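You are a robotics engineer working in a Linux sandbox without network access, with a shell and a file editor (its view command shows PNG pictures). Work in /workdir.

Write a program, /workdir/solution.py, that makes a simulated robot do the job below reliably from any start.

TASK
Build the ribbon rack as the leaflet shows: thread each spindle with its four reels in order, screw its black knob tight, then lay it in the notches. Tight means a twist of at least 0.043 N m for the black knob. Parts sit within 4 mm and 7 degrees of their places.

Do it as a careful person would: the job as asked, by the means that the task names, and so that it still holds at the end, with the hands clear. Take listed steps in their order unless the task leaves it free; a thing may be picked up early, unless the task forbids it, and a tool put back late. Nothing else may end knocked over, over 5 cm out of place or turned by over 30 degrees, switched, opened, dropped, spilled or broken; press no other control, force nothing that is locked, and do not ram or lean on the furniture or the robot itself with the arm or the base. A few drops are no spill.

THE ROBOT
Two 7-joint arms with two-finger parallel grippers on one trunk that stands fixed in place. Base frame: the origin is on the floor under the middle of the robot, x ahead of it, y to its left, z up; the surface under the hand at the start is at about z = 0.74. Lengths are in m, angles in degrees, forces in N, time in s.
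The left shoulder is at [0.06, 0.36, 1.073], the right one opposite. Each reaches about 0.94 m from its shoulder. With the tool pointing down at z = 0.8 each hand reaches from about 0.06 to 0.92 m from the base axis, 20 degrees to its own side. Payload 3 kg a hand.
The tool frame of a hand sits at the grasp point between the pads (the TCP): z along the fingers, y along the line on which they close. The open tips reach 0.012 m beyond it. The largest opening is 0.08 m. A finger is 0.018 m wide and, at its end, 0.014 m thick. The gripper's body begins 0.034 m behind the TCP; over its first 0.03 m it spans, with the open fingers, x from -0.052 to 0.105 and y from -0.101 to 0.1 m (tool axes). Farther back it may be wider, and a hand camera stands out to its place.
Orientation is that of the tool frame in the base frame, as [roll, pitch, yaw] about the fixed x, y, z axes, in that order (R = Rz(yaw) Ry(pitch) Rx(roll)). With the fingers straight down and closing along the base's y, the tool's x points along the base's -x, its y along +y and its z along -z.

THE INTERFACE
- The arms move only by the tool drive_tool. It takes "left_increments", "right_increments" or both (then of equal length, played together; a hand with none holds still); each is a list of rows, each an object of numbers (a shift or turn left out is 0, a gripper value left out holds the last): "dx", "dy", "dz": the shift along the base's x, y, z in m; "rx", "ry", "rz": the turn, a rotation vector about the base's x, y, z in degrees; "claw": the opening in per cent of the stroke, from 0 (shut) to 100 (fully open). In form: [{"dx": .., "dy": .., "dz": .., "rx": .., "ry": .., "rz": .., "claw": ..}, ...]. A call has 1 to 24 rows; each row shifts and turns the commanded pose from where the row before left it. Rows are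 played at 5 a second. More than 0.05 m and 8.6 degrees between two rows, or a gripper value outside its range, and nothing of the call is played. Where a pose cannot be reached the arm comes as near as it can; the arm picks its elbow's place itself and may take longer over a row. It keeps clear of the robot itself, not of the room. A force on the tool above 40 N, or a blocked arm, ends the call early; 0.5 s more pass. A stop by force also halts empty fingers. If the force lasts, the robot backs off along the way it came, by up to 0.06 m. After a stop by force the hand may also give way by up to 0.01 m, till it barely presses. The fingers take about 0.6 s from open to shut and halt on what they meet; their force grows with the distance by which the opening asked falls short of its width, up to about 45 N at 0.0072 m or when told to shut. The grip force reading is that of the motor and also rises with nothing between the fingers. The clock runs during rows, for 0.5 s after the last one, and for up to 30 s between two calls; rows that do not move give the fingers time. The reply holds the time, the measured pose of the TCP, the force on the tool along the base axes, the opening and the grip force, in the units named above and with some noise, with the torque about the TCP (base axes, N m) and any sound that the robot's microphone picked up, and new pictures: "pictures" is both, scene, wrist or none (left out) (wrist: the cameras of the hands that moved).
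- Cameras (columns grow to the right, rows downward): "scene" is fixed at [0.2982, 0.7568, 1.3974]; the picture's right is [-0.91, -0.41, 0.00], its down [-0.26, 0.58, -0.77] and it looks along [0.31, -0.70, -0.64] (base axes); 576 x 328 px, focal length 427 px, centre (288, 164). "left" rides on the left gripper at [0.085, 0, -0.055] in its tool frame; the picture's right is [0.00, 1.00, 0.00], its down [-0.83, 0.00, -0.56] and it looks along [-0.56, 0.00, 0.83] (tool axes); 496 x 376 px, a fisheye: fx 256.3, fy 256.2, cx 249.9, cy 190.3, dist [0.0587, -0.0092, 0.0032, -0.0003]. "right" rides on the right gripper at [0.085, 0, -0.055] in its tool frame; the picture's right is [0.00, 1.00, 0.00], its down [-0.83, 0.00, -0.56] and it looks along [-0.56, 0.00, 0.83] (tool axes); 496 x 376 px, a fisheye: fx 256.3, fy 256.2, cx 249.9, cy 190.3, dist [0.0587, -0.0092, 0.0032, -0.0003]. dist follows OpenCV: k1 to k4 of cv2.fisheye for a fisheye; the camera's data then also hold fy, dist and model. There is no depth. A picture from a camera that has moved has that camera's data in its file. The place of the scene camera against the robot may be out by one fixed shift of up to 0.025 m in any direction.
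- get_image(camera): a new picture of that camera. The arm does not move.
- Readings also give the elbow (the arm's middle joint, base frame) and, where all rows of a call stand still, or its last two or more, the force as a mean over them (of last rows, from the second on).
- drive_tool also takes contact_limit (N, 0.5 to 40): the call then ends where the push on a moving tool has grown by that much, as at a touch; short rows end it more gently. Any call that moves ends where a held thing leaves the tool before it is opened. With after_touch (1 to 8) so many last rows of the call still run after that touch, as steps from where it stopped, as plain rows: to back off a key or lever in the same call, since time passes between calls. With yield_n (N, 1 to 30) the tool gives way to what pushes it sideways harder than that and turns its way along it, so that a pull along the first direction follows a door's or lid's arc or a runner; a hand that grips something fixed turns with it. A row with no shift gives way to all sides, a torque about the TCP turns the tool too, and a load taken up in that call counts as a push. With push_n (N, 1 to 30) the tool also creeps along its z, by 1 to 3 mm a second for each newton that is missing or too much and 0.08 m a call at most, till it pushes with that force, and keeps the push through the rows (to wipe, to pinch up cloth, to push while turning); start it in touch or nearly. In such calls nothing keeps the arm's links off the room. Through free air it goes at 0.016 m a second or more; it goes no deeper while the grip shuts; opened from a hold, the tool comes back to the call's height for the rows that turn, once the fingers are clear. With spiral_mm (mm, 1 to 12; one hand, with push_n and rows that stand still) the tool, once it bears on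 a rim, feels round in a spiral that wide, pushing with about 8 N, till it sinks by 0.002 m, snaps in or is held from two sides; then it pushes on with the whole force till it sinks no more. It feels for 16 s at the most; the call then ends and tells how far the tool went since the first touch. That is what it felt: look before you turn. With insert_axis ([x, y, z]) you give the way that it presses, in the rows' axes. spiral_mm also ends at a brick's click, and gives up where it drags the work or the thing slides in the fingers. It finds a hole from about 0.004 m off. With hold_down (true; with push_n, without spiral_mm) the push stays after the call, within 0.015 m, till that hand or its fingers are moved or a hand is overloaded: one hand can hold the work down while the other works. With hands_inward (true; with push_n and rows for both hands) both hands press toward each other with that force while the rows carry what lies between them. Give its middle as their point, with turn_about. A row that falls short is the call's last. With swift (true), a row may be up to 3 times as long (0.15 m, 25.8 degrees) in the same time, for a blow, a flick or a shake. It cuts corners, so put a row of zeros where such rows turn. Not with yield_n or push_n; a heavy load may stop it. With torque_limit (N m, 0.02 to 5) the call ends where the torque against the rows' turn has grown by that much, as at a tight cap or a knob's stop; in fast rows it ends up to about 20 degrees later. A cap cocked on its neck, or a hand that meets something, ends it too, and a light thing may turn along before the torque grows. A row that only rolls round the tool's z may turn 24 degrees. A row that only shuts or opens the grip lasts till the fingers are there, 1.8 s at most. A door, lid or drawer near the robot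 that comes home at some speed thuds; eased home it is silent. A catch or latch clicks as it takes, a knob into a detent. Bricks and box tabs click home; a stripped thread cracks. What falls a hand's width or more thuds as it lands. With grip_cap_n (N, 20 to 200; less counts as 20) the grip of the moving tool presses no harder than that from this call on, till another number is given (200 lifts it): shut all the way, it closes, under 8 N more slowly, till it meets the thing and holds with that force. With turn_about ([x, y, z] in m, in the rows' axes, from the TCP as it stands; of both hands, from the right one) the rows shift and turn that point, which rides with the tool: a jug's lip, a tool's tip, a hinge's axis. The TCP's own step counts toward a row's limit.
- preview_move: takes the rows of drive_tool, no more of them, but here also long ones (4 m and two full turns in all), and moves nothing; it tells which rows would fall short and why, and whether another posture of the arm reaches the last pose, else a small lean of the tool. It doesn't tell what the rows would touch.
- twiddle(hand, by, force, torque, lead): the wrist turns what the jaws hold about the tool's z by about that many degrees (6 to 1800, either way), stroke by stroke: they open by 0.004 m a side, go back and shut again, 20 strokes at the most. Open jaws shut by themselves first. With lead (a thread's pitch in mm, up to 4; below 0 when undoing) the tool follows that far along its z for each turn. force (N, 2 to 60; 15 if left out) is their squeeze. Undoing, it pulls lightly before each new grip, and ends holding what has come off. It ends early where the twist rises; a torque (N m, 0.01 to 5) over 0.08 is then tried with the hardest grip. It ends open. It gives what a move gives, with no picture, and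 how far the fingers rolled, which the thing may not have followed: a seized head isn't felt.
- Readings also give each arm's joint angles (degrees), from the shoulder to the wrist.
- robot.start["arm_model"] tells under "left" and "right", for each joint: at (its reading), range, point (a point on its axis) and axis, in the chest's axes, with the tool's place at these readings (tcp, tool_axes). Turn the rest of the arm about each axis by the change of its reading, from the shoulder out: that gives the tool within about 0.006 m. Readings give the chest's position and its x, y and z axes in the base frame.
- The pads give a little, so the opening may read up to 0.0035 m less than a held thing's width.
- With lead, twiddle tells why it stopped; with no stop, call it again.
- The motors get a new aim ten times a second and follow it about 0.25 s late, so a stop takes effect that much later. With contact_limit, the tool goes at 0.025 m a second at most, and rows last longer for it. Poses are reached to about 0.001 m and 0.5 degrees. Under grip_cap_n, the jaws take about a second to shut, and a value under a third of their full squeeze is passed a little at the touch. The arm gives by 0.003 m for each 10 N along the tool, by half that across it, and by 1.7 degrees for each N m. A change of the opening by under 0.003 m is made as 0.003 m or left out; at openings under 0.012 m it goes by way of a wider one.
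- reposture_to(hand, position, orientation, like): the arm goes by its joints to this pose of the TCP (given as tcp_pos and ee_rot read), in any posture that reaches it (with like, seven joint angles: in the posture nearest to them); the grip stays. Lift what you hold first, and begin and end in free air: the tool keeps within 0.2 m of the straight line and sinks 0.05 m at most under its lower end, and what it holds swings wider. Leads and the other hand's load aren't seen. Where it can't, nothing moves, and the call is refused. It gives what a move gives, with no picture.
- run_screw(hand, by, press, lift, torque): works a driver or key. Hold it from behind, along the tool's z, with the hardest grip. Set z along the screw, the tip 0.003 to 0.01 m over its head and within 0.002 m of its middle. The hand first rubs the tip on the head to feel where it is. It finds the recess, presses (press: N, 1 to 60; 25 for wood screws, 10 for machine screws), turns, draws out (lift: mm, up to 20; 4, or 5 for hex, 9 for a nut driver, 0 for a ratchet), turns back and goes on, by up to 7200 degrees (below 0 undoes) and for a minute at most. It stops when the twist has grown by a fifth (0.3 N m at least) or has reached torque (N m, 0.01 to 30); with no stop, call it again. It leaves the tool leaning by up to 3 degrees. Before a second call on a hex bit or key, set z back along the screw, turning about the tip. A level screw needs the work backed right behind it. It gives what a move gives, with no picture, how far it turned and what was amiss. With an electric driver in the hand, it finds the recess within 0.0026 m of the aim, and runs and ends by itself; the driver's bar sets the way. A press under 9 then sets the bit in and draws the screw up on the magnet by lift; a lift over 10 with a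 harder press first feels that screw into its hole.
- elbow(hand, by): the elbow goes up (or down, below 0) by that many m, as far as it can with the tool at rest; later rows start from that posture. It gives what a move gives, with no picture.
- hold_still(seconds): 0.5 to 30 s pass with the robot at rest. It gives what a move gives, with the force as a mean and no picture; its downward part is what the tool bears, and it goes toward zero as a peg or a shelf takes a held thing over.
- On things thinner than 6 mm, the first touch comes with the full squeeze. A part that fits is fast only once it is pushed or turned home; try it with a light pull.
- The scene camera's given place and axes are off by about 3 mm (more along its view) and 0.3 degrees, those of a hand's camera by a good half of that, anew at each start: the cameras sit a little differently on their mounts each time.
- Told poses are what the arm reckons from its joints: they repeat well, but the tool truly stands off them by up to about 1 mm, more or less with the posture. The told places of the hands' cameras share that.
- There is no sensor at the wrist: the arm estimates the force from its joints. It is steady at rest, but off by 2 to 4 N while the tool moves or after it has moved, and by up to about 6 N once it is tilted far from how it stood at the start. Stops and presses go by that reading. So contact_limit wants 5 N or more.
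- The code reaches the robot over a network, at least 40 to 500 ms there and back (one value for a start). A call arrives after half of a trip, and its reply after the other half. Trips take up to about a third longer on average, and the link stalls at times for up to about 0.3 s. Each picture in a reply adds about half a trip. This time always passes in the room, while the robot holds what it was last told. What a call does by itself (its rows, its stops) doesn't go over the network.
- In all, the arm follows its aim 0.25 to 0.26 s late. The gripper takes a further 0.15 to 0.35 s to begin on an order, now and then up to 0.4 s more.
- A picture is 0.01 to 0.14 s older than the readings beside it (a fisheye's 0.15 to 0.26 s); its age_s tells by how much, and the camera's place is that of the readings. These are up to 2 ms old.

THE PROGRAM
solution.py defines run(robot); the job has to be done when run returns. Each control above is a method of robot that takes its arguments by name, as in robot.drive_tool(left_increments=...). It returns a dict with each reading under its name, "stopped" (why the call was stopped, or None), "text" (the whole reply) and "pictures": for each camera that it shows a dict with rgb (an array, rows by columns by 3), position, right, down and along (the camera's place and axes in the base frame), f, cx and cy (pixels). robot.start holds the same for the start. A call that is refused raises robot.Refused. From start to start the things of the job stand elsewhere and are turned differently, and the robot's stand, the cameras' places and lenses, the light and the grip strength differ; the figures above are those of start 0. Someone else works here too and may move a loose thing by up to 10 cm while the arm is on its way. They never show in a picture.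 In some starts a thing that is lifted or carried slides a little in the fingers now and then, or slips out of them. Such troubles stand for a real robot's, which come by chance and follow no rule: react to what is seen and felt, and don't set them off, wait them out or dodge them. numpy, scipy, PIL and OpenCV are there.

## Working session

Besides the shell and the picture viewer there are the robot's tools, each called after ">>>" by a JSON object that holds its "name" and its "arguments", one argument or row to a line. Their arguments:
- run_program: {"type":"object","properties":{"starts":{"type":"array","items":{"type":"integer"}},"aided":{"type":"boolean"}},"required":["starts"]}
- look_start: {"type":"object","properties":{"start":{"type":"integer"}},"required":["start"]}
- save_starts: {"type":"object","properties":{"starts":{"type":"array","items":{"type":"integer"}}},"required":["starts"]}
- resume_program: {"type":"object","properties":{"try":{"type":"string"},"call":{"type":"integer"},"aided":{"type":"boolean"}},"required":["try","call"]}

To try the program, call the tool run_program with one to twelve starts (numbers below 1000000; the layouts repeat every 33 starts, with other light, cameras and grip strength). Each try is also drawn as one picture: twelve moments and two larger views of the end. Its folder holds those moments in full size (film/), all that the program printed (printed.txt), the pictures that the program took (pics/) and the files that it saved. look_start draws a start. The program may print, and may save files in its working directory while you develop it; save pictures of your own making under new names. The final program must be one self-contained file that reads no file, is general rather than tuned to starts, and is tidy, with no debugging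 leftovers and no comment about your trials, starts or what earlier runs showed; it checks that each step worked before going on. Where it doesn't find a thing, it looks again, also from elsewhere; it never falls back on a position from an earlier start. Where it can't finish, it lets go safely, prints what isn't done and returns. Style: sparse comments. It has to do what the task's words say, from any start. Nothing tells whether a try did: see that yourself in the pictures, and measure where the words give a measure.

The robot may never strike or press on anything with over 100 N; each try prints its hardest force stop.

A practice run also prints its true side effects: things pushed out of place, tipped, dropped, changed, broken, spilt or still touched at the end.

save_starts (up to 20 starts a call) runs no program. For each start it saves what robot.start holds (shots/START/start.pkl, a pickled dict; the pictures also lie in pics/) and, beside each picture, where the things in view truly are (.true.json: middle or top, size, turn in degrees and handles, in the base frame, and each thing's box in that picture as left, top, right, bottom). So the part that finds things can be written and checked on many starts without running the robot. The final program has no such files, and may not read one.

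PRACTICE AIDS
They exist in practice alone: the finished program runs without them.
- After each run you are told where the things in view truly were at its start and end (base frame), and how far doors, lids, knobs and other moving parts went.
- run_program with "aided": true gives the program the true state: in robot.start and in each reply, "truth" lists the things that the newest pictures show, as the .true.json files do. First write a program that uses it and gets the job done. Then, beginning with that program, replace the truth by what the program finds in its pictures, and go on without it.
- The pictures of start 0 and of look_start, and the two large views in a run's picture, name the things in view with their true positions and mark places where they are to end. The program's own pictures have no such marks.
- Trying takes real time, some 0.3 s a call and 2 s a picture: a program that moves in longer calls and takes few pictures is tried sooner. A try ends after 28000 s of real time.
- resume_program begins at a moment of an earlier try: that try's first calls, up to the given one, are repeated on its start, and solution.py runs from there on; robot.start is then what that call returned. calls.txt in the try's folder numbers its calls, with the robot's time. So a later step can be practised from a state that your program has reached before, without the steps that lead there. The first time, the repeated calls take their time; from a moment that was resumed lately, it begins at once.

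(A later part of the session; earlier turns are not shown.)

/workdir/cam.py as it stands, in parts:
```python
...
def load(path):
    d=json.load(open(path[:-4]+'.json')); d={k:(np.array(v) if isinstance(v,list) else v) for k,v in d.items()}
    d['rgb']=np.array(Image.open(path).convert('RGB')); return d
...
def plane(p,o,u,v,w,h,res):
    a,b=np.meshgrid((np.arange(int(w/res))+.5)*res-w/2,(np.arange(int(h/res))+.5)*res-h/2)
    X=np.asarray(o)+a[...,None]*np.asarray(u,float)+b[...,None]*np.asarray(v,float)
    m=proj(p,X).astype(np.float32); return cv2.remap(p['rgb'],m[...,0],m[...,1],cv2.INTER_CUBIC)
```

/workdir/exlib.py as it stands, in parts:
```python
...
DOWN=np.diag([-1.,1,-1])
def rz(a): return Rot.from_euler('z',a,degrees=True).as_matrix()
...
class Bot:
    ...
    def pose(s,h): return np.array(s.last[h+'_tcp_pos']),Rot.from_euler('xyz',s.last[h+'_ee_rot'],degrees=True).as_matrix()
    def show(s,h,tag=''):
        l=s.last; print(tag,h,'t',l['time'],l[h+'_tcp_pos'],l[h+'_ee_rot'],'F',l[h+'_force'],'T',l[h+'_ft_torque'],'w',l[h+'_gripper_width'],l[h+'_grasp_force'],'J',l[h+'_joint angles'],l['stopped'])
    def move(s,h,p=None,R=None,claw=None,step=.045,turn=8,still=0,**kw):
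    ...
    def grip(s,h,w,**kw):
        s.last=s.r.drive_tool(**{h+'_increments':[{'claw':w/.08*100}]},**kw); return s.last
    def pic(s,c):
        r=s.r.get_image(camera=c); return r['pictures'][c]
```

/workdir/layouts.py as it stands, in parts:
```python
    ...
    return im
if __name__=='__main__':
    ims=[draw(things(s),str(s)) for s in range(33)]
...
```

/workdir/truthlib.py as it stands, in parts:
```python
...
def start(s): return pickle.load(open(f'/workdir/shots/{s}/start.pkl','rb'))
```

>>> {"name": "run_program", "arguments": {
  "starts": [0],
  "aided": true
}}

```text
start 0: the program ran to its end; ended at 59 s after 46 calls; force stops 0; side effects: none; picture: runs/004_start0/film.png
truly, at the start (base frame, m): rack base middle [0.616, 0.216, 0.747], turned 8.0 degrees; notched cheek middle [0.749, 0.45, 0.783], turned -95.0 degrees; notched cheek middle [0.744, 0.397, 0.783], turned -95.0 degrees; wooden spindle middle [0.766, 0.084, 0.807], turned 10.0 degrees; red ribbon reel middle [0.762, -0.127, 0.752], turned -57.0 degrees; orange ribbon reel middle [0.743, -0.049, 0.752], turned 87.0 degrees; yellow ribbon reel middle [0.499, 0.046, 0.752], turned -175.0 degrees; green ribbon reel middle [0.648, 0.059, 0.752], turned 41.0 degrees; wooden spindle middle [0.566, 0.35, 0.807], turned 152.0 degrees; teal ribbon reel middle [0.574, -0.043, 0.752], turned 148.0 degrees; blue ribbon reel middle [0.526, -0.175, 0.752], turned 7.0 degrees; purple ribbon reel middle [0.829, 0.17, 0.752], turned -45.0 degrees; pink ribbon reel middle [0.671, -0.14, 0.752], turned -145.0 degrees; black knob middle [0.799, 0.258, 0.755], turned -168.0 degrees; black knob middle [0.497, 0.381, 0.755], turned -86.0 degrees; cheek block middle [0.747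, 0.424, 0.748], turned -95.0 degrees
truly, at the end (base frame, m): rack base middle [0.616, 0.216, 0.747], turned 8.0 degrees; notched cheek middle [0.749, 0.45, 0.783], turned -95.0 degrees; notched cheek middle [0.744, 0.397, 0.783], turned -95.0 degrees; wooden spindle middle [0.766, 0.084, 0.807], turned 10.0 degrees; red ribbon reel middle [0.762, -0.127, 0.752], turned -57.0 degrees; orange ribbon reel middle [0.743, -0.049, 0.752], turned 87.0 degrees; yellow ribbon reel middle [0.499, 0.046, 0.752], turned -175.0 degrees; green ribbon reel middle [0.648, 0.059, 0.752], turned 41.0 degrees; wooden spindle middle [0.566, 0.35, 0.807], turned 152.0 degrees; teal ribbon reel middle [0.574, -0.043, 0.752], turned 148.0 degrees; blue ribbon reel middle [0.526, -0.175, 0.752], turned 7.0 degrees; purple ribbon reel middle [0.829, 0.17, 0.752], turned -45.0 degrees; pink ribbon reel middle [0.671, -0.14, 0.752], turned -145.0 degrees; black knob middle [0.799, 0.258, 0.755], turned -168.0 degrees; black knob middle [0.497, 0.381, 0.755], turned -86.0 degrees; cheek block middle [0.747, 0.424, 0.748], turned -95.0 degrees
[0.671 0.216 0.89 ] left t 5.0 [0.6704, 0.2156, 0.8896] [179.9, -23.0, -179.9] F [-0.1, 0.4, 1.0] T [-0.02, -0.14, 0.09] w 0.0799 0.1 J [7.9, 39.1, 5.1, 86.0, 1.6, 77.5, 12.0] None
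[0.802 0.424 0.886] left t 9.9 [0.7734, 0.383, 0.941] [-180.0, -23.0, -180.0] F [-1.1, -0.4, 0.1] T [0.22, -0.21, 0.05] w 0.0799 0.1 J [-1.8, 67.2, 0.6, 28.1, -1.1, 107.7, -1.6] None
[0.745 0.397 0.889] left t 15.7 [0.7439, 0.3964, 0.8876] [179.5, 24.9, -95.2] F [-1.8, 0.6, -0.2] T [0.13, -0.23, 0.06] w 0.0799 0.0 J [21.9, 38.7, -23.7, 96.2, -13.9, 48.0, 97.3] None
[0.742 0.365 0.873] left t 19.8 [0.742, 0.3645, 0.8733] [-180.0, 45.1, -95.1] F [-1.2, 0.9, 0.7] T [0.08, -0.01, 0.13] w 0.0799 0.0 J [33.9, 45.7, -30.7, 93.5, -29.5, 53.8, 114.9] None
[0.72  0.426 0.889] left t 25.9 [0.7202, 0.4255, 0.8885] [179.9, 24.9, 175.2] F [0.9, 0.5, -0.4] T [0.11, -0.08, 0.2] w 0.0799 0.1 J [-21.6, 28.2, 15.1, 119.4, -7.1, 9.0, -7.7] None
[0.621 0.35  0.936] left t 30.6 [0.6215, 0.3498, 0.9355] [179.7, -23.2, 179.8] F [-1.9, 0.7, 1.0] T [0.09, -0.27, 0.25] w 0.0799 0.0 J [-13.9, 25.5, 16.8, 102.5, -6.6, 76.4, 5.5] None
[0.527 0.418 0.901] left t 36.2 [0.5261, 0.4175, 0.9003] [-179.3, 45.0, 120.8] F [1.7, -0.7, -1.1] T [0.0, -0.09, -0.09] w 0.0799 0.1 J [-32.2, 5.8, 14.8, 143.6, 70.1, 45.6, -135.3] None
[0.5   0.372 0.827] left t 40.7 [0.4995, 0.3718, 0.8263] [-180.0, 20.1, 110.0] F [0.0, -0.1, -0.3] T [0.12, -0.13, -0.01] w 0.0799 0.1 J [-30.7, 13.0, 27.7, 148.5, 43.8, 19.3, -115.3] None
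[0.492 0.396 0.825] left t 45.3 [0.4914, 0.3957, 0.8251] [-179.8, 39.9, 110.1] F [1.7, 0.3, -0.2] T [0.06, 0.06, -0.12] w 0.0799 0.1 J [-30.5, 14.5, 16.2, 145.1, 67.9, 39.1, -145.9] None
[ 0.572 -0.175  0.812] right t 53.5 [0.5722, -0.175, 0.8109] [-179.8, -9.7, 180.0] F [-1.2, 0.6, 1.7] T [-0.11, -0.14, -0.07] w 0.0799 0.0 J [14.5, 27.9, 4.7, 120.8, 1.1, 40.7, 17.9] None
[ 0.522 -0.175  0.826] right t 59.0 [0.5224, -0.1747, 0.8254] [-179.9, 29.6, -179.7] F [-1.6, -0.2, 1.4] T [0.14, -0.19, 0.01] w 0.0799 0.0 J [-14.3, 22.0, 30.1, 137.2, -111.0, 17.4, 118.5] None
```

```bash
cd /workdir; cat > sheet.py <<'E'
import sys, numpy as np, cv2
from PIL import Image
def sheet(ims,out,cols=3,labels=None,scale=1):
    ims=[np.array(Image.open(i).convert('RGB')) if isinstance(i,str) else i.copy() for i in ims]
    if scale!=1: ims=[cv2.resize(i,None,fx=scale,fy=scale,interpolation=cv2.INTER_CUBIC if scale>1 else cv2.INTER_AREA) for i in ims]
    H=max(i.shape[0] for i in ims); W=max(i.shape[1] for i in ims); rows=-(-len(ims)//cols)
    S=np.zeros((rows*H,cols*W,3),np.uint8)
    for k,i in enumerate(ims):
        if i.ndim==2: i=np.dstack([i]*3)
        i=np.ascontiguousarray(i)
        if labels: cv2.putText(i,str(labels[k]),(3,14),0,.5,(255,255,0),1)
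        S[k//cols*H:k//cols*H+i.shape[0],k%cols*W:k%cols*W+i.shape[1]]=i
    Image.fromarray(S).save(out)
if __name__=='__main__':
    f=sys.argv[3:]; sheet(f,'/workdir/v/a.png',int(sys.argv[1]),[x.split('/')[-1][:-4] for x in f],float(sys.argv[2]))
E
python3 sheet.py 4 1 $(ls runs/004_start0/pics/*.png | grep -v 000_)
```

```text
(no output)
```

View /workdir/v/a.png

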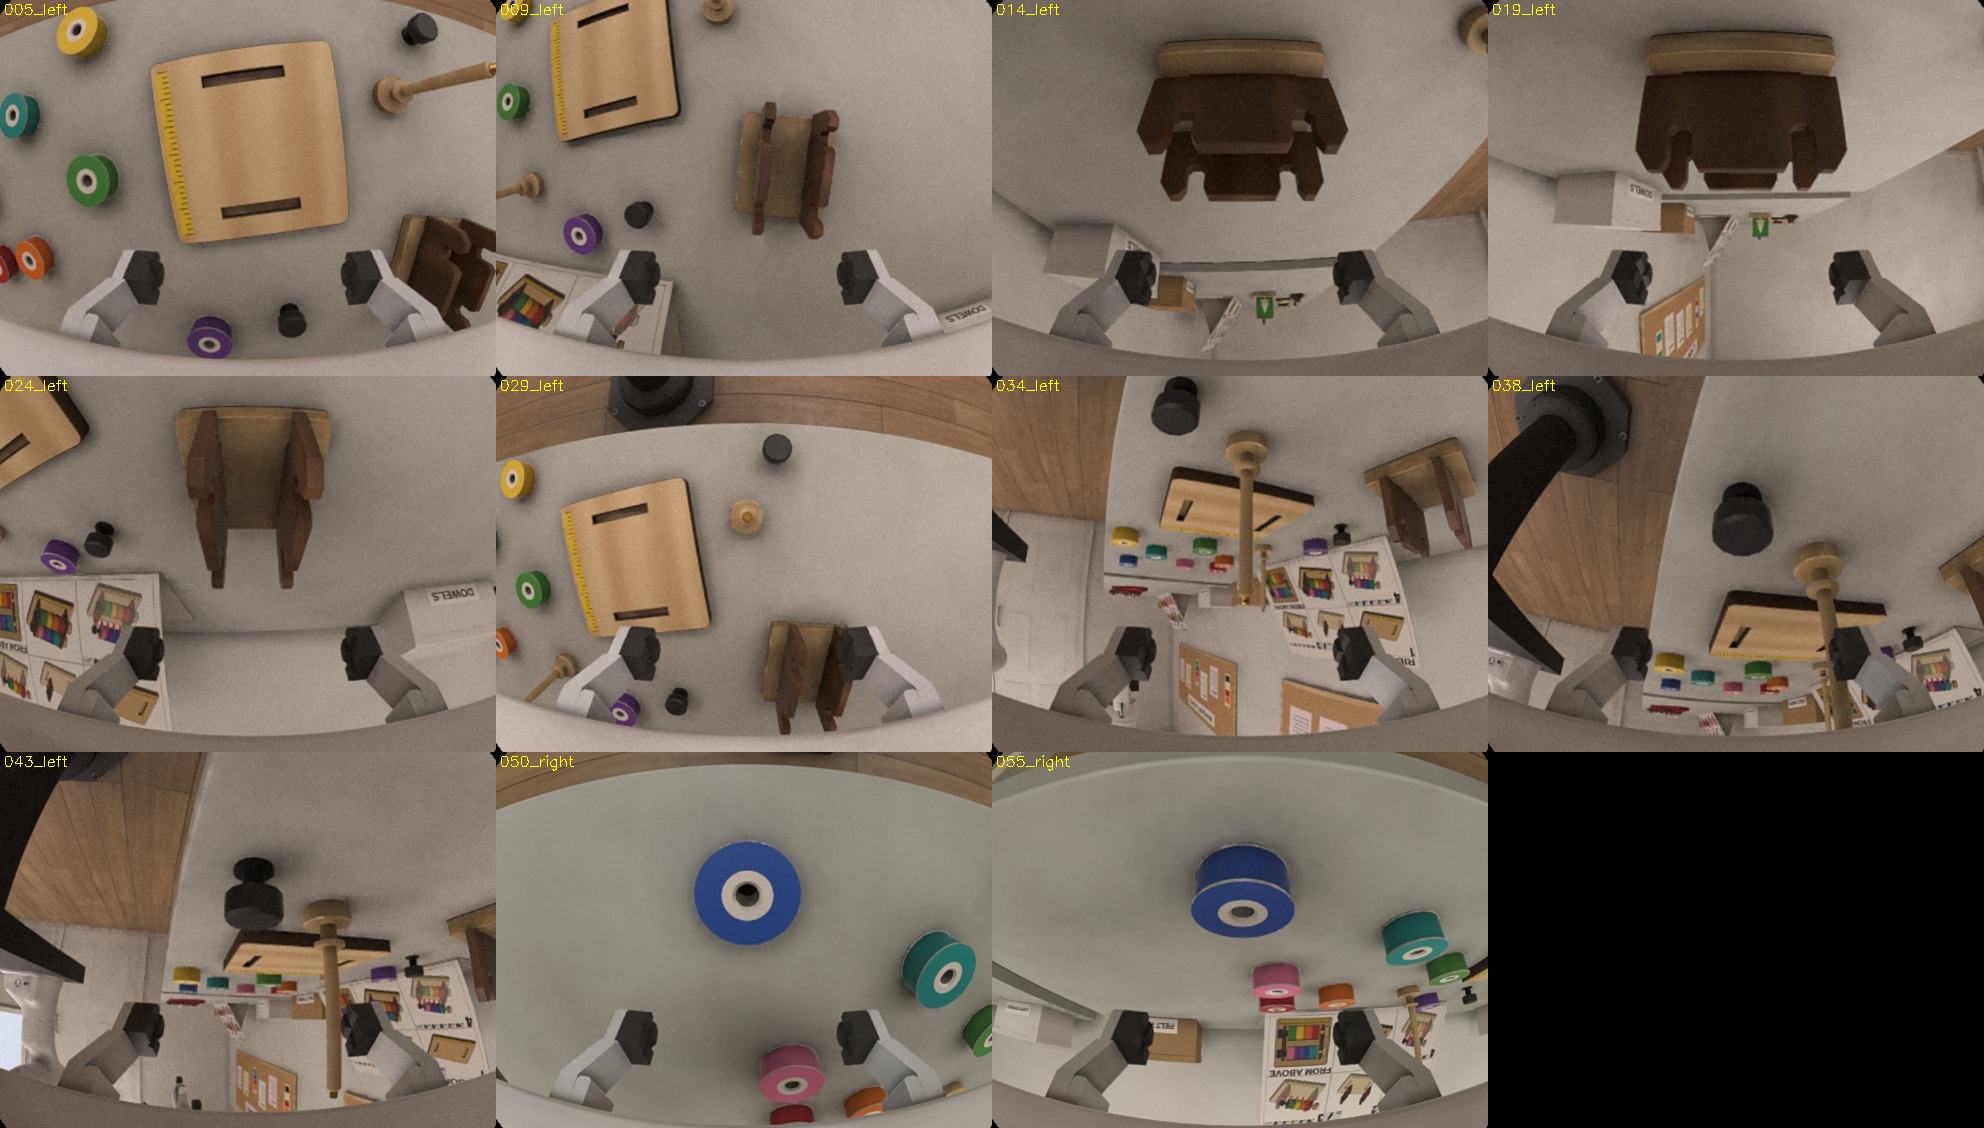

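```bash
cd /workdir; cat > m1.py <<'E'
from cam import *
from sheet import sheet
P=lambda n: load('runs/004_start0/pics/%s.png'%n)
def grid(im,w,h,res,step=.01):
    im=(np.clip(im/255.,0,1)**.6*255).astype(np.uint8); o=im.copy(); H,W=im.shape[:2]
    for k in range(-20,21):
        x=int(W/2+k*step/res); y=int(H/2+k*step/res); c=(255,0,0) if k==0 else (0,200,255)
        cv2.line(o,(x,0),(x,H),c,1); cv2.line(o,(0,y),(W,y),c,1)
    return cv2.addWeighted(im,.75,o,.25,0)
def dirs(a): a=np.radians(a); return np.array([np.cos(a),np.sin(a),0]),np.array([-np.sin(a),np.cos(a),0])
if __name__=='__main__':
    u,v=dirs(8); A=grid(plane(P('005_left'),[.616,.216,.754],u,-v,.18,.18,.0003),.18,.18,.0003)
    u,v=dirs(-95); B=grid(plane(P('019_left'),np.array([.744,.397,.78])+u*.0045,v,[0,0,-1],.13,.09,.00015),.13,.09,.00015)
    p=P('043_left'); c=np.array([.566,.35,.81]); n=c-p['position']; n[2]=0; n/=np.linalg.norm(n); t=np.cross(n,[0,0,1])
    C=grid(plane(p,c,t,[0,0,-1],.05,.15,.00025),.05,.15,.00025)
    c=np.array([.497,.381,.76]); n=c-p['position']; n[2]=0; n/=np.linalg.norm(n); t=np.cross(n,[0,0,1])
    D=grid(plane(p,c,t,[0,0,-1],.05,.06,.0001),.05,.06,.0001)
    E=grid(plane(P('050_right'),[.526,-.175,.764],[1,0,0],[0,-1,0],.06,.06,.0001),.06,.06,.0001)
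    S=np.zeros((1200,1700,3),np.uint8); x=0
    for im in (A,B): S[:im.shape[0],x:x+im.shape[1]]=im; x+=im.shape[1]
    x=0
    for im in (C,D,E): S[600:600+im.shape[0],x:x+im.shape[1]]=im; x+=im.shape[1]
    Image.fromarray(S[:,:1470]).save('v/a.png')
E
python3 m1.py
```

```text
(no output)
```

View /workdir/v/a.png

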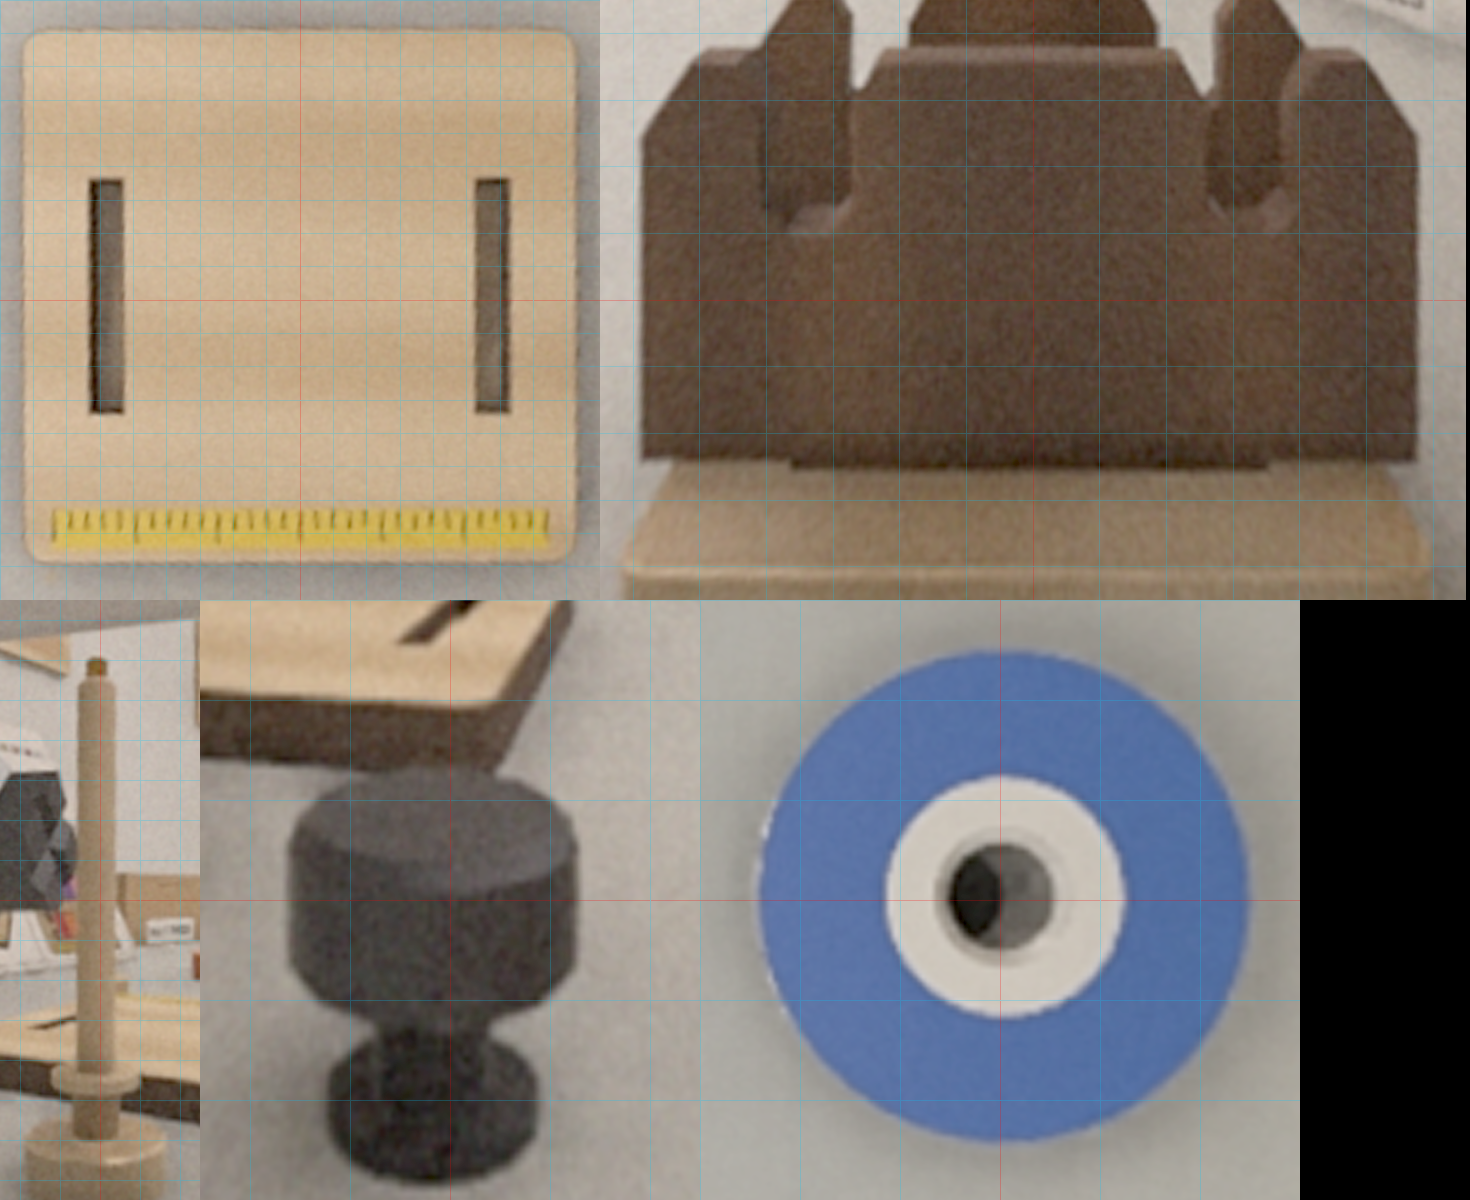

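```bash
cd /workdir; cat > ex3.py <<'E'
def near(b,name,xy,c='left'):
    T=[t for t in b.r.get_image(camera=c)['truth'] if name in t['name']]
    return min(T,key=lambda t:np.linalg.norm(np.array(t['centre'][:2])-xy)) if T else None
def run(robot):
    b=Bot(robot); h='left'
    print(robot.start['truth'][:2])
    R=rz(-20)@DOWN
    b.move(h,[.497,.381,.95],R,claw=60); b.move(h,[.497,.381,.80],R,still=2); b.move(h,[.497,.381,.765],R,still=2); b.show(h); b.pic(h)
    b.grip(h,0); b.show(h,'grip'); print(b.last['text']); b.pic(h)
    b.move(h,[.497,.381,.92],R); print(near(b,'knob',[.5,.38]))
    b.move(h,[.566,.35,.92],R,still=2);b.move(h,[.566,.35,.904],R,still=3); b.show(h,'over'); print(near(b,'knob',[.566,.35]),near(b,'spindle',[.566,.35]))
    for k in range(12):
        b.last=robot.drive_tool(left_increments=[{'dz':-.001},{'dx':0},{'dx':0},{'dx':0}]); b.show(h,'down')
        print('   ',b.last['left_mean force'])
        if b.last['left_mean force'][2]>6: break
    print(near(b,'knob',[.566,.35]),near(b,'spindle',[.566,.35]))
E
cat exlib.py ex3.py > solution.py
```

```text
(no output)
```

>>> {"name": "run_program", "arguments": {
  "starts": [0],
  "aided": true
}}

```text
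start 0: the program ran to its end; ended at 23 s after 21 calls; force stops 0; side effects: rack knob is still touched; picture: runs/005_start0/film.png
truly, at the start (base frame, m): rack base middle [0.616, 0.216, 0.747], turned 8.0 degrees; notched cheek middle [0.749, 0.45, 0.783], turned -95.0 degrees; notched cheek middle [0.744, 0.397, 0.783], turned -95.0 degrees; wooden spindle middle [0.766, 0.084, 0.807], turned 10.0 degrees; red ribbon reel middle [0.762, -0.127, 0.752], turned -57.0 degrees; orange ribbon reel middle [0.743, -0.049, 0.752], turned 87.0 degrees; yellow ribbon reel middle [0.499, 0.046, 0.752], turned -175.0 degrees; green ribbon reel middle [0.648, 0.059, 0.752], turned 41.0 degrees; wooden spindle middle [0.566, 0.35, 0.807], turned 152.0 degrees; teal ribbon reel middle [0.574, -0.043, 0.752], turned 148.0 degrees; blue ribbon reel middle [0.526, -0.175, 0.752], turned 7.0 degrees; purple ribbon reel middle [0.829, 0.17, 0.752], turned -45.0 degrees; pink ribbon reel middle [0.671, -0.14, 0.752], turned -145.0 degrees; black knob middle [0.799, 0.258, 0.755], turned -168.0 degrees; black knob middle [0.497, 0.381, 0.755], turned -86.0 degrees; cheek block middle [0.747, 0.424, 0.748], turned -95.0 degrees
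truly, at the end (base frame, m): rack base middle [0.616, 0.216, 0.747], turned 8.0 degrees; notched cheek middle [0.749, 0.45, 0.783], turned -95.0 degrees; notched cheek middle [0.744, 0.397, 0.783], turned -95.0 degrees; wooden spindle middle [0.766, 0.084, 0.807], turned 10.0 degrees; red ribbon reel middle [0.762, -0.127, 0.752], turned -57.0 degrees; orange ribbon reel middle [0.743, -0.049, 0.752], turned 87.0 degrees; yellow ribbon reel middle [0.499, 0.046, 0.752], turned -175.0 degrees; green ribbon reel middle [0.648, 0.059, 0.752], turned 41.0 degrees; wooden spindle middle [0.566, 0.35, 0.807], turned 152.0 degrees; teal ribbon reel middle [0.574, -0.043, 0.752], turned 148.0 degrees; blue ribbon reel middle [0.526, -0.175, 0.752], turned 7.0 degrees; purple ribbon reel middle [0.829, 0.17, 0.752], turned -45.0 degrees; pink ribbon reel middle [0.671, -0.14, 0.752], turned -145.0 degrees; black knob middle [0.799, 0.258, 0.755], turned -168.0 degrees; black knob middle [0.566, 0.35, 0.889], turned -86.0 degrees; cheek block middle [0.747, 0.424, 0.748], turned -95.0 degrees
ht_gripper_width: 0.0799
right_grasp_force: 0.2
right_joint angles: [14.4, -6.5, 5.6, 135.9, 0.8, 50.5, 19.5]
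right_elbow: [0.1031, -0.3411, 1.396]
left joints allow a turn about the tool's z of: [230.0, -190.0]
chest position: [-0.0, 0.0, 1.0728]
chest axes: [[1.0, 0.0, 0.0], [0.0, 1.0, 0.0], [0.0, 0.0, 1.0]]
{'name': 'black knob', 'centre': [0.496, 0.381, 0.911], 'size': [0.03, 0.03, 0.031], 'yaw': -86.0, 'tilt': 0, 'foot_top_z': [0.895, 0.926]}
over left t 11.6 [0.5655, 0.3503, 0.9043] [-180.0, 0.1, 160.2] F [0.1, -0.3, 0.4] T [0.13, -0.08, 0.0] w 0.0287 44.3 J [2.6, 8.0, -1.5, 136.2, 0.4, 35.8, -19.0] None
{'name': 'black knob', 'centre': [0.565, 0.35, 0.895], 'size': [0.03, 0.03, 0.031], 'yaw': -86.0, 'tilt': 0, 'foot_top_z': [0.879, 0.911]} {'name': 'wooden spindle', 'centre': [0.566, 0.35, 0.807], 'size': [0.036, 0.036, 0.134], 'yaw': 152.0, 'tilt': 0, 'foot_top_z': [0.74, 0.874]}
down left t 13.5 [0.5655, 0.3503, 0.903] [-180.0, 0.1, 160.2] F [0.4, 0.2, 0.7] T [0.01, -0.07, 0.09] w 0.0287 44.4 J [2.6, 8.2, -1.4, 136.2, 0.4, 35.6, -19.1] None
    [0.45, 0.13, 0.66]
down left t 15.2 [0.5656, 0.3504, 0.9021] [-180.0, 0.1, 160.2] F [0.8, 0.1, 0.9] T [0.0, 0.01, 0.06] w 0.0287 44.9 J [2.6, 8.3, -1.4, 136.2, 0.4, 35.4, -19.1] None
    [0.79, 0.12, 0.74]
down left t 16.7 [0.5656, 0.35, 0.9011] [-180.0, 0.1, 160.2] F [1.0, 0.1, 0.6] T [-0.09, 0.0, 0.03] w 0.0287 44.3 J [2.6, 8.5, -1.4, 136.2, 0.4, 35.3, -19.1] None
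    [0.97, 0.06, 0.52]
down left t 18.2 [0.5656, 0.3502, 0.8999] [-180.0, 0.1, 160.2] F [0.8, 0.2, 1.3] T [0.11, 0.04, -0.08] w 0.0287 45.0 J [2.6, 8.6, -1.4, 136.2, 0.5, 35.2, -19.1] None
    [0.71, 0.22, 1.23]
down left t 19.7 [0.5656, 0.3503, 0.8988] [-180.0, 0.1, 160.2] F [0.7, 0.2, 1.0] T [0.15, -0.02, 0.03] w 0.0287 44.7 J [2.6, 8.7, -1.4, 136.2, 0.5, 35.0, -19.1] None
    [0.76, 0.13, 1.02]
down left t 21.1 [0.5657, 0.3502, 0.8986] [-180.0, 0.1, 160.2] F [0.9, 0.1, 3.5] T [0.17, 0.01, 0.06] w 0.0287 44.8 J [2.6, 8.8, -1.4, 136.2, 0.5, 34.9, -19.1] None
    [0.88, 0.04, 3.25]
down left t 22.6 [0.566, 0.3501, 0.8985] [-180.0, 0.1, 160.2] F [0.2, -0.1, 7.3] T [0.08, 0.07, 0.03] w 0.0287 45.0 J [2.6, 8.8, -1.4, 136.2, 0.4, 35.0, -19.0] None
    [0.67, -0.08, 6.04]
{'name': 'black knob', 'centre': [0.566, 0.35, 0.889], 'size': [0.03, 0.03, 0.031], 'yaw': -86.0, 'tilt': 0, 'foot_top_z': [0.874, 0.905]} {'name': 'wooden spindle', 'centre': [0.566, 0.35, 0.807], 'size': [0.036, 0.036, 0.134], 'yaw': 152.0, 'tilt': 0, 'foot_top_z': [0.74, 0.874]}
```

```bash
cd /workdir; cat > ex4.py <<'E'
def near(b,name,xy,c='left'):
    T=[t for t in b.r.get_image(camera=c)['truth'] if name in t['name']]
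    t=min(T,key=lambda t:np.linalg.norm(np.array(t['centre'][:2])-xy)) if T else None
    return t and (t['name'],t['centre'],t['yaw'],t['tilt'])
def brief(b,h):
    t=b.last['text'].split('\n'); print([x for x in t if not x.startswith(('left_','right_','chest','time'))])
def run(robot):
    b=Bot(robot); h='left'
    for k in range(7):
        b.last=robot.twiddle(hand=h,by=180,force=15,torque=.06,lead=1.); b.show(h); brief(b,h)
        print(near(b,'knob',[.566,.35]),near(b,'spindle',[.566,.35]))
E
cat exlib.py ex4.py > solution.py
```

```text
(no output)
```

>>> {"name": "resume_program", "arguments": {
  "try": "runs/005_start0",
  "call": 19,
  "aided": true
}}

```text
start 0: the program ran to its end; ended at 162 s after 21 calls; force stops 0; side effects: none; picture: runs/006_start0/film.png
truly, at the start (base frame, m): rack base middle [0.616, 0.216, 0.747], turned 8.0 degrees; notched cheek middle [0.749, 0.45, 0.783], turned -95.0 degrees; notched cheek middle [0.744, 0.397, 0.783], turned -95.0 degrees; wooden spindle middle [0.766, 0.084, 0.807], turned 10.0 degrees; red ribbon reel middle [0.762, -0.127, 0.752], turned -57.0 degrees; orange ribbon reel middle [0.743, -0.049, 0.752], turned 87.0 degrees; yellow ribbon reel middle [0.499, 0.046, 0.752], turned -175.0 degrees; green ribbon reel middle [0.648, 0.059, 0.752], turned 41.0 degrees; wooden spindle middle [0.566, 0.35, 0.807], turned 152.0 degrees; teal ribbon reel middle [0.574, -0.043, 0.752], turned 148.0 degrees; blue ribbon reel middle [0.526, -0.175, 0.752], turned 7.0 degrees; purple ribbon reel middle [0.829, 0.17, 0.752], turned -45.0 degrees; pink ribbon reel middle [0.671, -0.14, 0.752], turned -145.0 degrees; black knob middle [0.799, 0.258, 0.755], turned -168.0 degrees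; black knob middle [0.497, 0.381, 0.755], turned -86.0 degrees; cheek block middle [0.747, 0.424, 0.748], turned -95.0 degrees
truly, at the end (base frame, m): rack base middle [0.616, 0.216, 0.747], turned 8.0 degrees; notched cheek middle [0.749, 0.45, 0.783], turned -95.0 degrees; notched cheek middle [0.744, 0.397, 0.783], turned -95.0 degrees; wooden spindle middle [0.766, 0.084, 0.807], turned 10.0 degrees; red ribbon reel middle [0.762, -0.127, 0.752], turned -57.0 degrees; orange ribbon reel middle [0.743, -0.049, 0.752], turned 87.0 degrees; yellow ribbon reel middle [0.499, 0.046, 0.752], turned -175.0 degrees; green ribbon reel middle [0.648, 0.059, 0.752], turned 41.0 degrees; wooden spindle middle [0.569, 0.346, 0.807], turned -109.0 degrees; teal ribbon reel middle [0.574, -0.043, 0.752], turned 148.0 degrees; blue ribbon reel middle [0.526, -0.175, 0.752], turned 7.0 degrees; purple ribbon reel middle [0.829, 0.17, 0.752], turned -45.0 degrees; pink ribbon reel middle [0.671, -0.14, 0.752], turned -145.0 degrees; black knob middle [0.799, 0.258, 0.755], turned -168.0 degrees; black knob middle [0.569, 0.346, 0.888], turned 93.0 degrees; cheek block middle [0.747, 0.424, 0.748], turned -95.0 degrees
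 left t 41.2 [0.5659, 0.3501, 0.8984] [-179.7, -0.2, 160.5] F [-0.4, 0.1, -1.0] T [-0.02, -0.11, -0.11] w 0.0452 0.1 J [1.2, 9.0, -0.2, 135.9, 0.4, 35.4, -18.7] None
['fingers rolled: 180.0', 'strokes: 3']
('black knob', [0.566, 0.35, 0.889], 94.0, 0) ('wooden spindle', [0.566, 0.35, 0.807], 141.0, 0)
 left t 61.2 [0.566, 0.3492, 0.8978] [-179.8, -0.1, 160.4] F [-0.4, 0.6, -0.3] T [0.01, -0.14, -0.01] w 0.0452 0.1 J [0.6, 9.0, 0.6, 136.0, 0.1, 35.2, -18.5] None
['fingers rolled: 180.0', 'strokes: 3']
('black knob', [0.564, 0.348, 0.889], -86.0, 0) ('wooden spindle', [0.564, 0.348, 0.807], 1.0, 0)
 left t 81.5 [0.5663, 0.3495, 0.8977] [-179.6, -0.1, 160.6] F [0.0, 0.1, -1.1] T [0.12, -0.11, 0.1] w 0.0452 0.0 J [0.2, 9.0, 0.9, 135.9, 0.3, 35.2, -18.5] None
['fingers rolled: 180.0', 'strokes: 3']
('black knob', [0.568, 0.35, 0.889], 94.0, 0) ('wooden spindle', [0.568, 0.35, 0.807], -167.0, 0)
 left t 101.8 [0.5669, 0.3482, 0.8981] [-179.8, -0.5, 160.4] F [-0.4, 0.6, -0.4] T [0.13, -0.15, -0.03] w 0.0452 0.1 J [-0.1, 9.2, 1.4, 135.6, -0.2, 35.7, -18.1] None
['fingers rolled: 180.0', 'strokes: 3']
('black knob', [0.563, 0.347, 0.889], -86.0, 0) ('wooden spindle', [0.563, 0.347, 0.807], 22.0, 0)
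 left t 121.9 [0.5674, 0.348, 0.8977] [-179.8, -0.3, 160.2] F [0.4, 0.8, -0.2] T [-0.02, 0.04, 0.07] w 0.0452 0.1 J [-0.3, 9.3, 1.6, 135.6, -0.3, 35.5, -18.3] None
['fingers rolled: 180.0', 'strokes: 3']
('black knob', [0.568, 0.349, 0.888], 94.0, 0) ('wooden spindle', [0.568, 0.349, 0.807], -130.0, 0)
 left t 141.6 [0.5673, 0.3481, 0.8976] [-179.5, 0.0, 160.1] F [-1.6, 1.4, 0.8] T [0.02, -0.26, 0.0] w 0.0452 0.2 J [-0.8, 9.2, 2.0, 135.8, 0.3, 35.2, -19.0] None
['fingers rolled: 180.0', 'strokes: 3']
('black knob', [0.564, 0.348, 0.888], -86.0, 0) ('wooden spindle', [0.564, 0.348, 0.807], 61.0, 0)
 left t 161.6 [0.5679, 0.348, 0.8974] [-179.4, 0.2, 159.9] F [-0.8, -0.1, -0.8] T [0.15, -0.19, -0.05] w 0.0452 0.1 J [-0.9, 9.2, 2.1, 135.8, 0.4, 35.0, -19.2] None
['fingers rolled: 180.0', 'strokes: 3']
('black knob', [0.569, 0.346, 0.888], 93.0, 0) ('wooden spindle', [0.569, 0.346, 0.807], -109.0, 0)
```

```bash
cd /workdir; cat > ex5.py <<'E'
def near(T,name,xy):
    T=[t for t in T if name in t['name']]
    t=min(T,key=lambda t:np.linalg.norm(np.array(t['centre'][:2])-xy)) if T else None
    return t and (t['centre'],t['yaw'],t['tilt'])
def brief(b,h):
    t=b.last['text'].split('\n'); return [x for x in t if not x.startswith(('left_','right_','chest','time','left j'))]
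def st(b,h,tag):
    l=b.last; T=b.r.get_image(camera=h)['truth']
    print(tag,l['time'],l[h+'_tcp_pos'],l[h+'_ee_rot'][2],'Fz',l[h+'_force'][2],'Tz',l[h+'_ft_torque'][2],l['stopped'],brief(b,h),near(T,'knob',[.566,.35]),near(T,'spindle',[.566,.35]))
def run(robot):
    b=Bot(robot); h='left'
    for k in range(9):
        b.last=robot.drive_tool(left_increments=[{'rz':-12.}]*15,push_n=12); st(b,h,'turn')
        b.grip(h,.042)
        b.last=robot.drive_tool(left_increments=[{'rz':22.5}]*8)
        b.grip(h,0)
E
cat exlib.py ex5.py > solution.py
```

```text
(no output)
```

>>> {"name": "resume_program", "arguments": {
  "try": "runs/005_start0",
  "call": 19,
  "aided": true
}}

```text
start 0: the program ran to its end; ended at 110 s after 45 calls; force stops 0; side effects: rack knob is still touched; picture: runs/007_start0/film.png
truly, at the start (base frame, m): rack base middle [0.616, 0.216, 0.747], turned 8.0 degrees; notched cheek middle [0.749, 0.45, 0.783], turned -95.0 degrees; notched cheek middle [0.744, 0.397, 0.783], turned -95.0 degrees; wooden spindle middle [0.766, 0.084, 0.807], turned 10.0 degrees; red ribbon reel middle [0.762, -0.127, 0.752], turned -57.0 degrees; orange ribbon reel middle [0.743, -0.049, 0.752], turned 87.0 degrees; yellow ribbon reel middle [0.499, 0.046, 0.752], turned -175.0 degrees; green ribbon reel middle [0.648, 0.059, 0.752], turned 41.0 degrees; wooden spindle middle [0.566, 0.35, 0.807], turned 152.0 degrees; teal ribbon reel middle [0.574, -0.043, 0.752], turned 148.0 degrees; blue ribbon reel middle [0.526, -0.175, 0.752], turned 7.0 degrees; purple ribbon reel middle [0.829, 0.17, 0.752], turned -45.0 degrees; pink ribbon reel middle [0.671, -0.14, 0.752], turned -145.0 degrees; black knob middle [0.799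, 0.258, 0.755], turned -168.0 degrees; black knob middle [0.497, 0.381, 0.755], turned -86.0 degrees; cheek block middle [0.747, 0.424, 0.748], turned -95.0 degrees
truly, at the end (base frame, m): rack base middle [0.616, 0.216, 0.747], turned 8.0 degrees; notched cheek middle [0.749, 0.45, 0.783], turned -95.0 degrees; notched cheek middle [0.744, 0.397, 0.783], turned -95.0 degrees; wooden spindle middle [0.766, 0.084, 0.807], turned 10.0 degrees; red ribbon reel middle [0.762, -0.127, 0.752], turned -57.0 degrees; orange ribbon reel middle [0.743, -0.049, 0.752], turned 87.0 degrees; yellow ribbon reel middle [0.499, 0.046, 0.752], turned -175.0 degrees; green ribbon reel middle [0.648, 0.059, 0.752], turned 41.0 degrees; wooden spindle middle [0.567, 0.351, 0.807], turned 142.0 degrees; teal ribbon reel middle [0.574, -0.043, 0.752], turned 148.0 degrees; blue ribbon reel middle [0.526, -0.175, 0.752], turned 7.0 degrees; purple ribbon reel middle [0.829, 0.17, 0.752], turned -45.0 degrees; pink ribbon reel middle [0.671, -0.14, 0.752], turned -145.0 degrees; black knob middle [0.799, 0.258, 0.755], turned -168.0 degrees; black knob middle [0.567, 0.35, 0.887], turned -110.0 degrees; cheek block middle [0.747, 0.424, 0.748], turned -95.0 degrees
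turn 26.2 [0.5669, 0.3499, 0.8982] -19.5 Fz 14.0 Tz -0.01 None [] ([0.566, 0.35, 0.889], 94.0, 0) ([0.566, 0.35, 0.807], 151.0, 0)
turn 35.7 [0.5669, 0.3505, 0.8922] -19.9 Fz 11.3 Tz 0.08 None [] ([0.566, 0.35, 0.888], -86.0, 0) ([0.567, 0.35, 0.807], 148.0, 0)
turn 45.2 [0.5677, 0.3496, 0.8853] -19.8 Fz 9.7 Tz -0.04 None [] ([0.566, 0.35, 0.888], 93.0, 1) ([0.567, 0.349, 0.807], 144.0, 0)
turn 54.8 [0.5677, 0.3497, 0.8793] -19.9 Fz 11.2 Tz 0.06 None [] ([0.566, 0.35, 0.887], -87.0, 0) ([0.567, 0.35, 0.807], 141.0, 0)
turn 64.7 [0.5678, 0.3493, 0.8728] -20.0 Fz 12.8 Tz 0.03 None [] ([0.566, 0.35, 0.887], 93.0, 1) ([0.567, 0.349, 0.807], 138.0, 1)
turn 74.5 [0.5673, 0.3503, 0.8685] -19.4 Fz 17.3 Tz 0.04 None [] ([0.567, 0.35, 0.887], 73.0, 0) ([0.567, 0.35, 0.807], 141.0, 0)
turn 84.2 [0.5675, 0.3505, 0.8681] -19.8 Fz 12.4 Tz 0.04 None [] ([0.568, 0.35, 0.887], 72.0, 0) ([0.568, 0.35, 0.807], 140.0, 0)
turn 94.0 [0.5672, 0.3507, 0.8682] -19.6 Fz 10.1 Tz 0.04 None [] ([0.568, 0.35, 0.887], 72.0, 0) ([0.568, 0.35, 0.807], 141.0, 0)
turn 103.6 [0.5671, 0.3509, 0.8683] -19.4 Fz 11.5 Tz -0.01 None [] ([0.568, 0.35, 0.887], 71.0, 0) ([0.568, 0.35, 0.807], 140.0, 0)
```

```bash
cd /workdir; cat > ex5.py <<'E'
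def near(T,name,xy):
    T=[t for t in T if name in t['name']]
    t=min(T,key=lambda t:np.linalg.norm(np.array(t['centre'][:2])-xy)) if T else None
    return t and (t['centre'],t['yaw'],t['tilt'],t['foot_top_z'])
def brief(b,h):
    t=b.last['text'].split('\n'); return [x for x in t if not x.startswith(('left_','right_','chest','time','left j'))]
def st(b,h,tag):
    l=b.last; T=b.r.get_image(camera=h)['truth']
    print(tag,l['time'],l[h+'_tcp_pos'],l[h+'_ee_rot'][2],'Fz',l[h+'_force'][2],'Tz',l[h+'_ft_torque'][2],l['stopped'],brief(b,h),near(T,'knob',[.566,.35]),near(T,'spindle',[.566,.35])[:3])
def run(robot):
    b=Bot(robot); h='left'
    for k in range(13):
        y0=b.last['left_ee_rot'][2]
        b.last=robot.drive_tool(left_increments=[{'rz':-10.}]*18,push_n=15,torque_limit=.07); st(b,h,'turn')
        z=b.pose(h)[0][2]
        b.last=robot.drive_tool(left_increments=[{'dz':.003},{'claw':52},{'dz':0},{'dz':0},{'dz':0}]); print(b.last['left_tcp_pos'],end=' ')
        a=(160-b.last['left_ee_rot'][2])%360
        a=a-360 if a>270 else a
        b.last=robot.drive_tool(left_increments=[{'rz':a/10}]*10)
        b.move(h,[.566,.35,.8985-k*.0005],rz(-20)@DOWN,still=1)
        b.grip(h,0)
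E
cat exlib.py ex5.py > solution.py
```

```text
(no output)
```

>>> {"name": "resume_program", "arguments": {
  "try": "runs/005_start0",
  "call": 19,
  "aided": true
}}

```text
start 0: the program ran to its end; ended at 159 s after 78 calls; force stops 0; side effects: rack knob is still touched; picture: runs/008_start0/film.png
truly, at the start (base frame, m): rack base middle [0.616, 0.216, 0.747], turned 8.0 degrees; notched cheek middle [0.749, 0.45, 0.783], turned -95.0 degrees; notched cheek middle [0.744, 0.397, 0.783], turned -95.0 degrees; wooden spindle middle [0.766, 0.084, 0.807], turned 10.0 degrees; red ribbon reel middle [0.762, -0.127, 0.752], turned -57.0 degrees; orange ribbon reel middle [0.743, -0.049, 0.752], turned 87.0 degrees; yellow ribbon reel middle [0.499, 0.046, 0.752], turned -175.0 degrees; green ribbon reel middle [0.648, 0.059, 0.752], turned 41.0 degrees; wooden spindle middle [0.566, 0.35, 0.807], turned 152.0 degrees; teal ribbon reel middle [0.574, -0.043, 0.752], turned 148.0 degrees; blue ribbon reel middle [0.526, -0.175, 0.752], turned 7.0 degrees; purple ribbon reel middle [0.829, 0.17, 0.752], turned -45.0 degrees; pink ribbon reel middle [0.671, -0.14, 0.752], turned -145.0 degrees; black knob middle [0.799, 0.258, 0.755], turned -168.0 degrees; black knob middle [0.497, 0.381, 0.755], turned -86.0 degrees; cheek block middle [0.747, 0.424, 0.748], turned -95.0 degrees
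truly, at the end (base frame, m): rack base middle [0.616, 0.216, 0.747], turned 8.0 degrees; notched cheek middle [0.749, 0.45, 0.783], turned -95.0 degrees; notched cheek middle [0.744, 0.397, 0.783], turned -95.0 degrees; wooden spindle middle [0.766, 0.084, 0.807], turned 10.0 degrees; red ribbon reel middle [0.762, -0.127, 0.752], turned -57.0 degrees; orange ribbon reel middle [0.743, -0.049, 0.752], turned 87.0 degrees; yellow ribbon reel middle [0.499, 0.046, 0.752], turned -175.0 degrees; green ribbon reel middle [0.648, 0.059, 0.752], turned 41.0 degrees; wooden spindle middle [0.569, 0.348, 0.807], turned 153.0 degrees; teal ribbon reel middle [0.574, -0.043, 0.752], turned 148.0 degrees; blue ribbon reel middle [0.526, -0.175, 0.752], turned 7.0 degrees; purple ribbon reel middle [0.829, 0.17, 0.752], turned -45.0 degrees; pink ribbon reel middle [0.671, -0.14, 0.752], turned -145.0 degrees; black knob middle [0.799, 0.258, 0.755], turned -168.0 degrees; black knob middle [0.569, 0.348, 0.886], turned 121.0 degrees; cheek block middle [0.747, 0.424, 0.748], turned -95.0 degrees
pose is now the measured one ['stopped in row 6 (left hand): the torque grew by the amount asked; the commanded pose is now the measured one'] ([0.569, 0.347, 0.889], -34.0, 1, [0.873, 0.904]) ([0.569, 0.348, 0.807], 156.0, 1)
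[0.5692, 0.3507, 0.8992] turn 76.1 [0.5689, 0.3494, 0.8963] 12.4 Fz 0.0 Tz 0.11 stopped in row 16 (left hand): the torque grew by the amount asked; the commanded pose is now the measured one ['stopped in row 16 (left hand): the torque grew by the amount asked; the commanded pose is now the measured one'] ([0.565, 0.348, 0.888], 179.0, 2, [0.872, 0.904]) ([0.567, 0.347, 0.808], 155.0, 2)
[0.5689, 0.3495, 0.8986] turn 88.3 [0.5688, 0.3492, 0.8966] -20.2 Fz 15.5 Tz -0.06 None [] ([0.564, 0.35, 0.888], -2.0, 2, [0.872, 0.904]) ([0.567, 0.349, 0.808], 156.0, 2)
[0.5658, 0.3498, 0.8917] turn 100.9 [0.569, 0.3489, 0.8951] -20.3 Fz 15.9 Tz -0.04 None [] ([0.564, 0.35, 0.887], 178.0, 2, [0.871, 0.903]) ([0.567, 0.349, 0.808], 153.0, 2)
[0.5658, 0.3495, 0.89] turn 113.7 [0.5688, 0.3497, 0.8955] -20.3 Fz 15.9 Tz 0.1 None [] ([0.566, 0.35, 0.887], -3.0, 1, [0.871, 0.902]) ([0.567, 0.349, 0.807], 149.0, 1)
[0.5662, 0.3502, 0.8905] turn 123.2 [0.5676, 0.3503, 0.8943] 108.9 Fz 0.9 Tz 0.16 stopped in row 7 (left hand): the torque grew by the amount asked; the commanded pose is now the measured one ['stopped in row 7 (left hand): the torque grew by the amount asked; the commanded pose is now the measured one'] ([0.568, 0.348, 0.886], -54.0, 1, [0.871, 0.902]) ([0.569, 0.348, 0.807], 150.0, 1)
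[0.5676, 0.3504, 0.8974] turn 131.6 [0.5669, 0.3502, 0.8938] 157.5 Fz 0.8 Tz 0.08 stopped in row 2 (left hand): the torque grew by the amount asked; the commanded pose is now the measured one ['stopped in row 2 (left hand): the torque grew by the amount asked; the commanded pose is now the measured one'] ([0.569, 0.349, 0.886], -57.0, 0, [0.871, 0.902]) ([0.569, 0.349, 0.807], 154.0, 0)
[0.5666, 0.3502, 0.8973] turn 140.1 [0.5671, 0.3503, 0.8933] 159.0 Fz 1.2 Tz 0.01 stopped in row 2 (left hand): the torque grew by the amount asked; the commanded pose is now the measured one ['stopped in row 2 (left hand): the torque grew by the amount asked; the commanded pose is now the measured one'] ([0.57, 0.349, 0.886], -58.0, 0, [0.871, 0.902]) ([0.57, 0.349, 0.807], 160.0, 0)
[0.5669, 0.3503, 0.8965] turn 151.6 [0.5697, 0.349, 0.8929] -20.2 Fz 16.8 Tz -0.06 None [] ([0.566, 0.35, 0.886], 121.0, 2, [0.87, 0.902]) ([0.568, 0.348, 0.808], 153.0, 2)
[0.5661, 0.3503, 0.8879]
```

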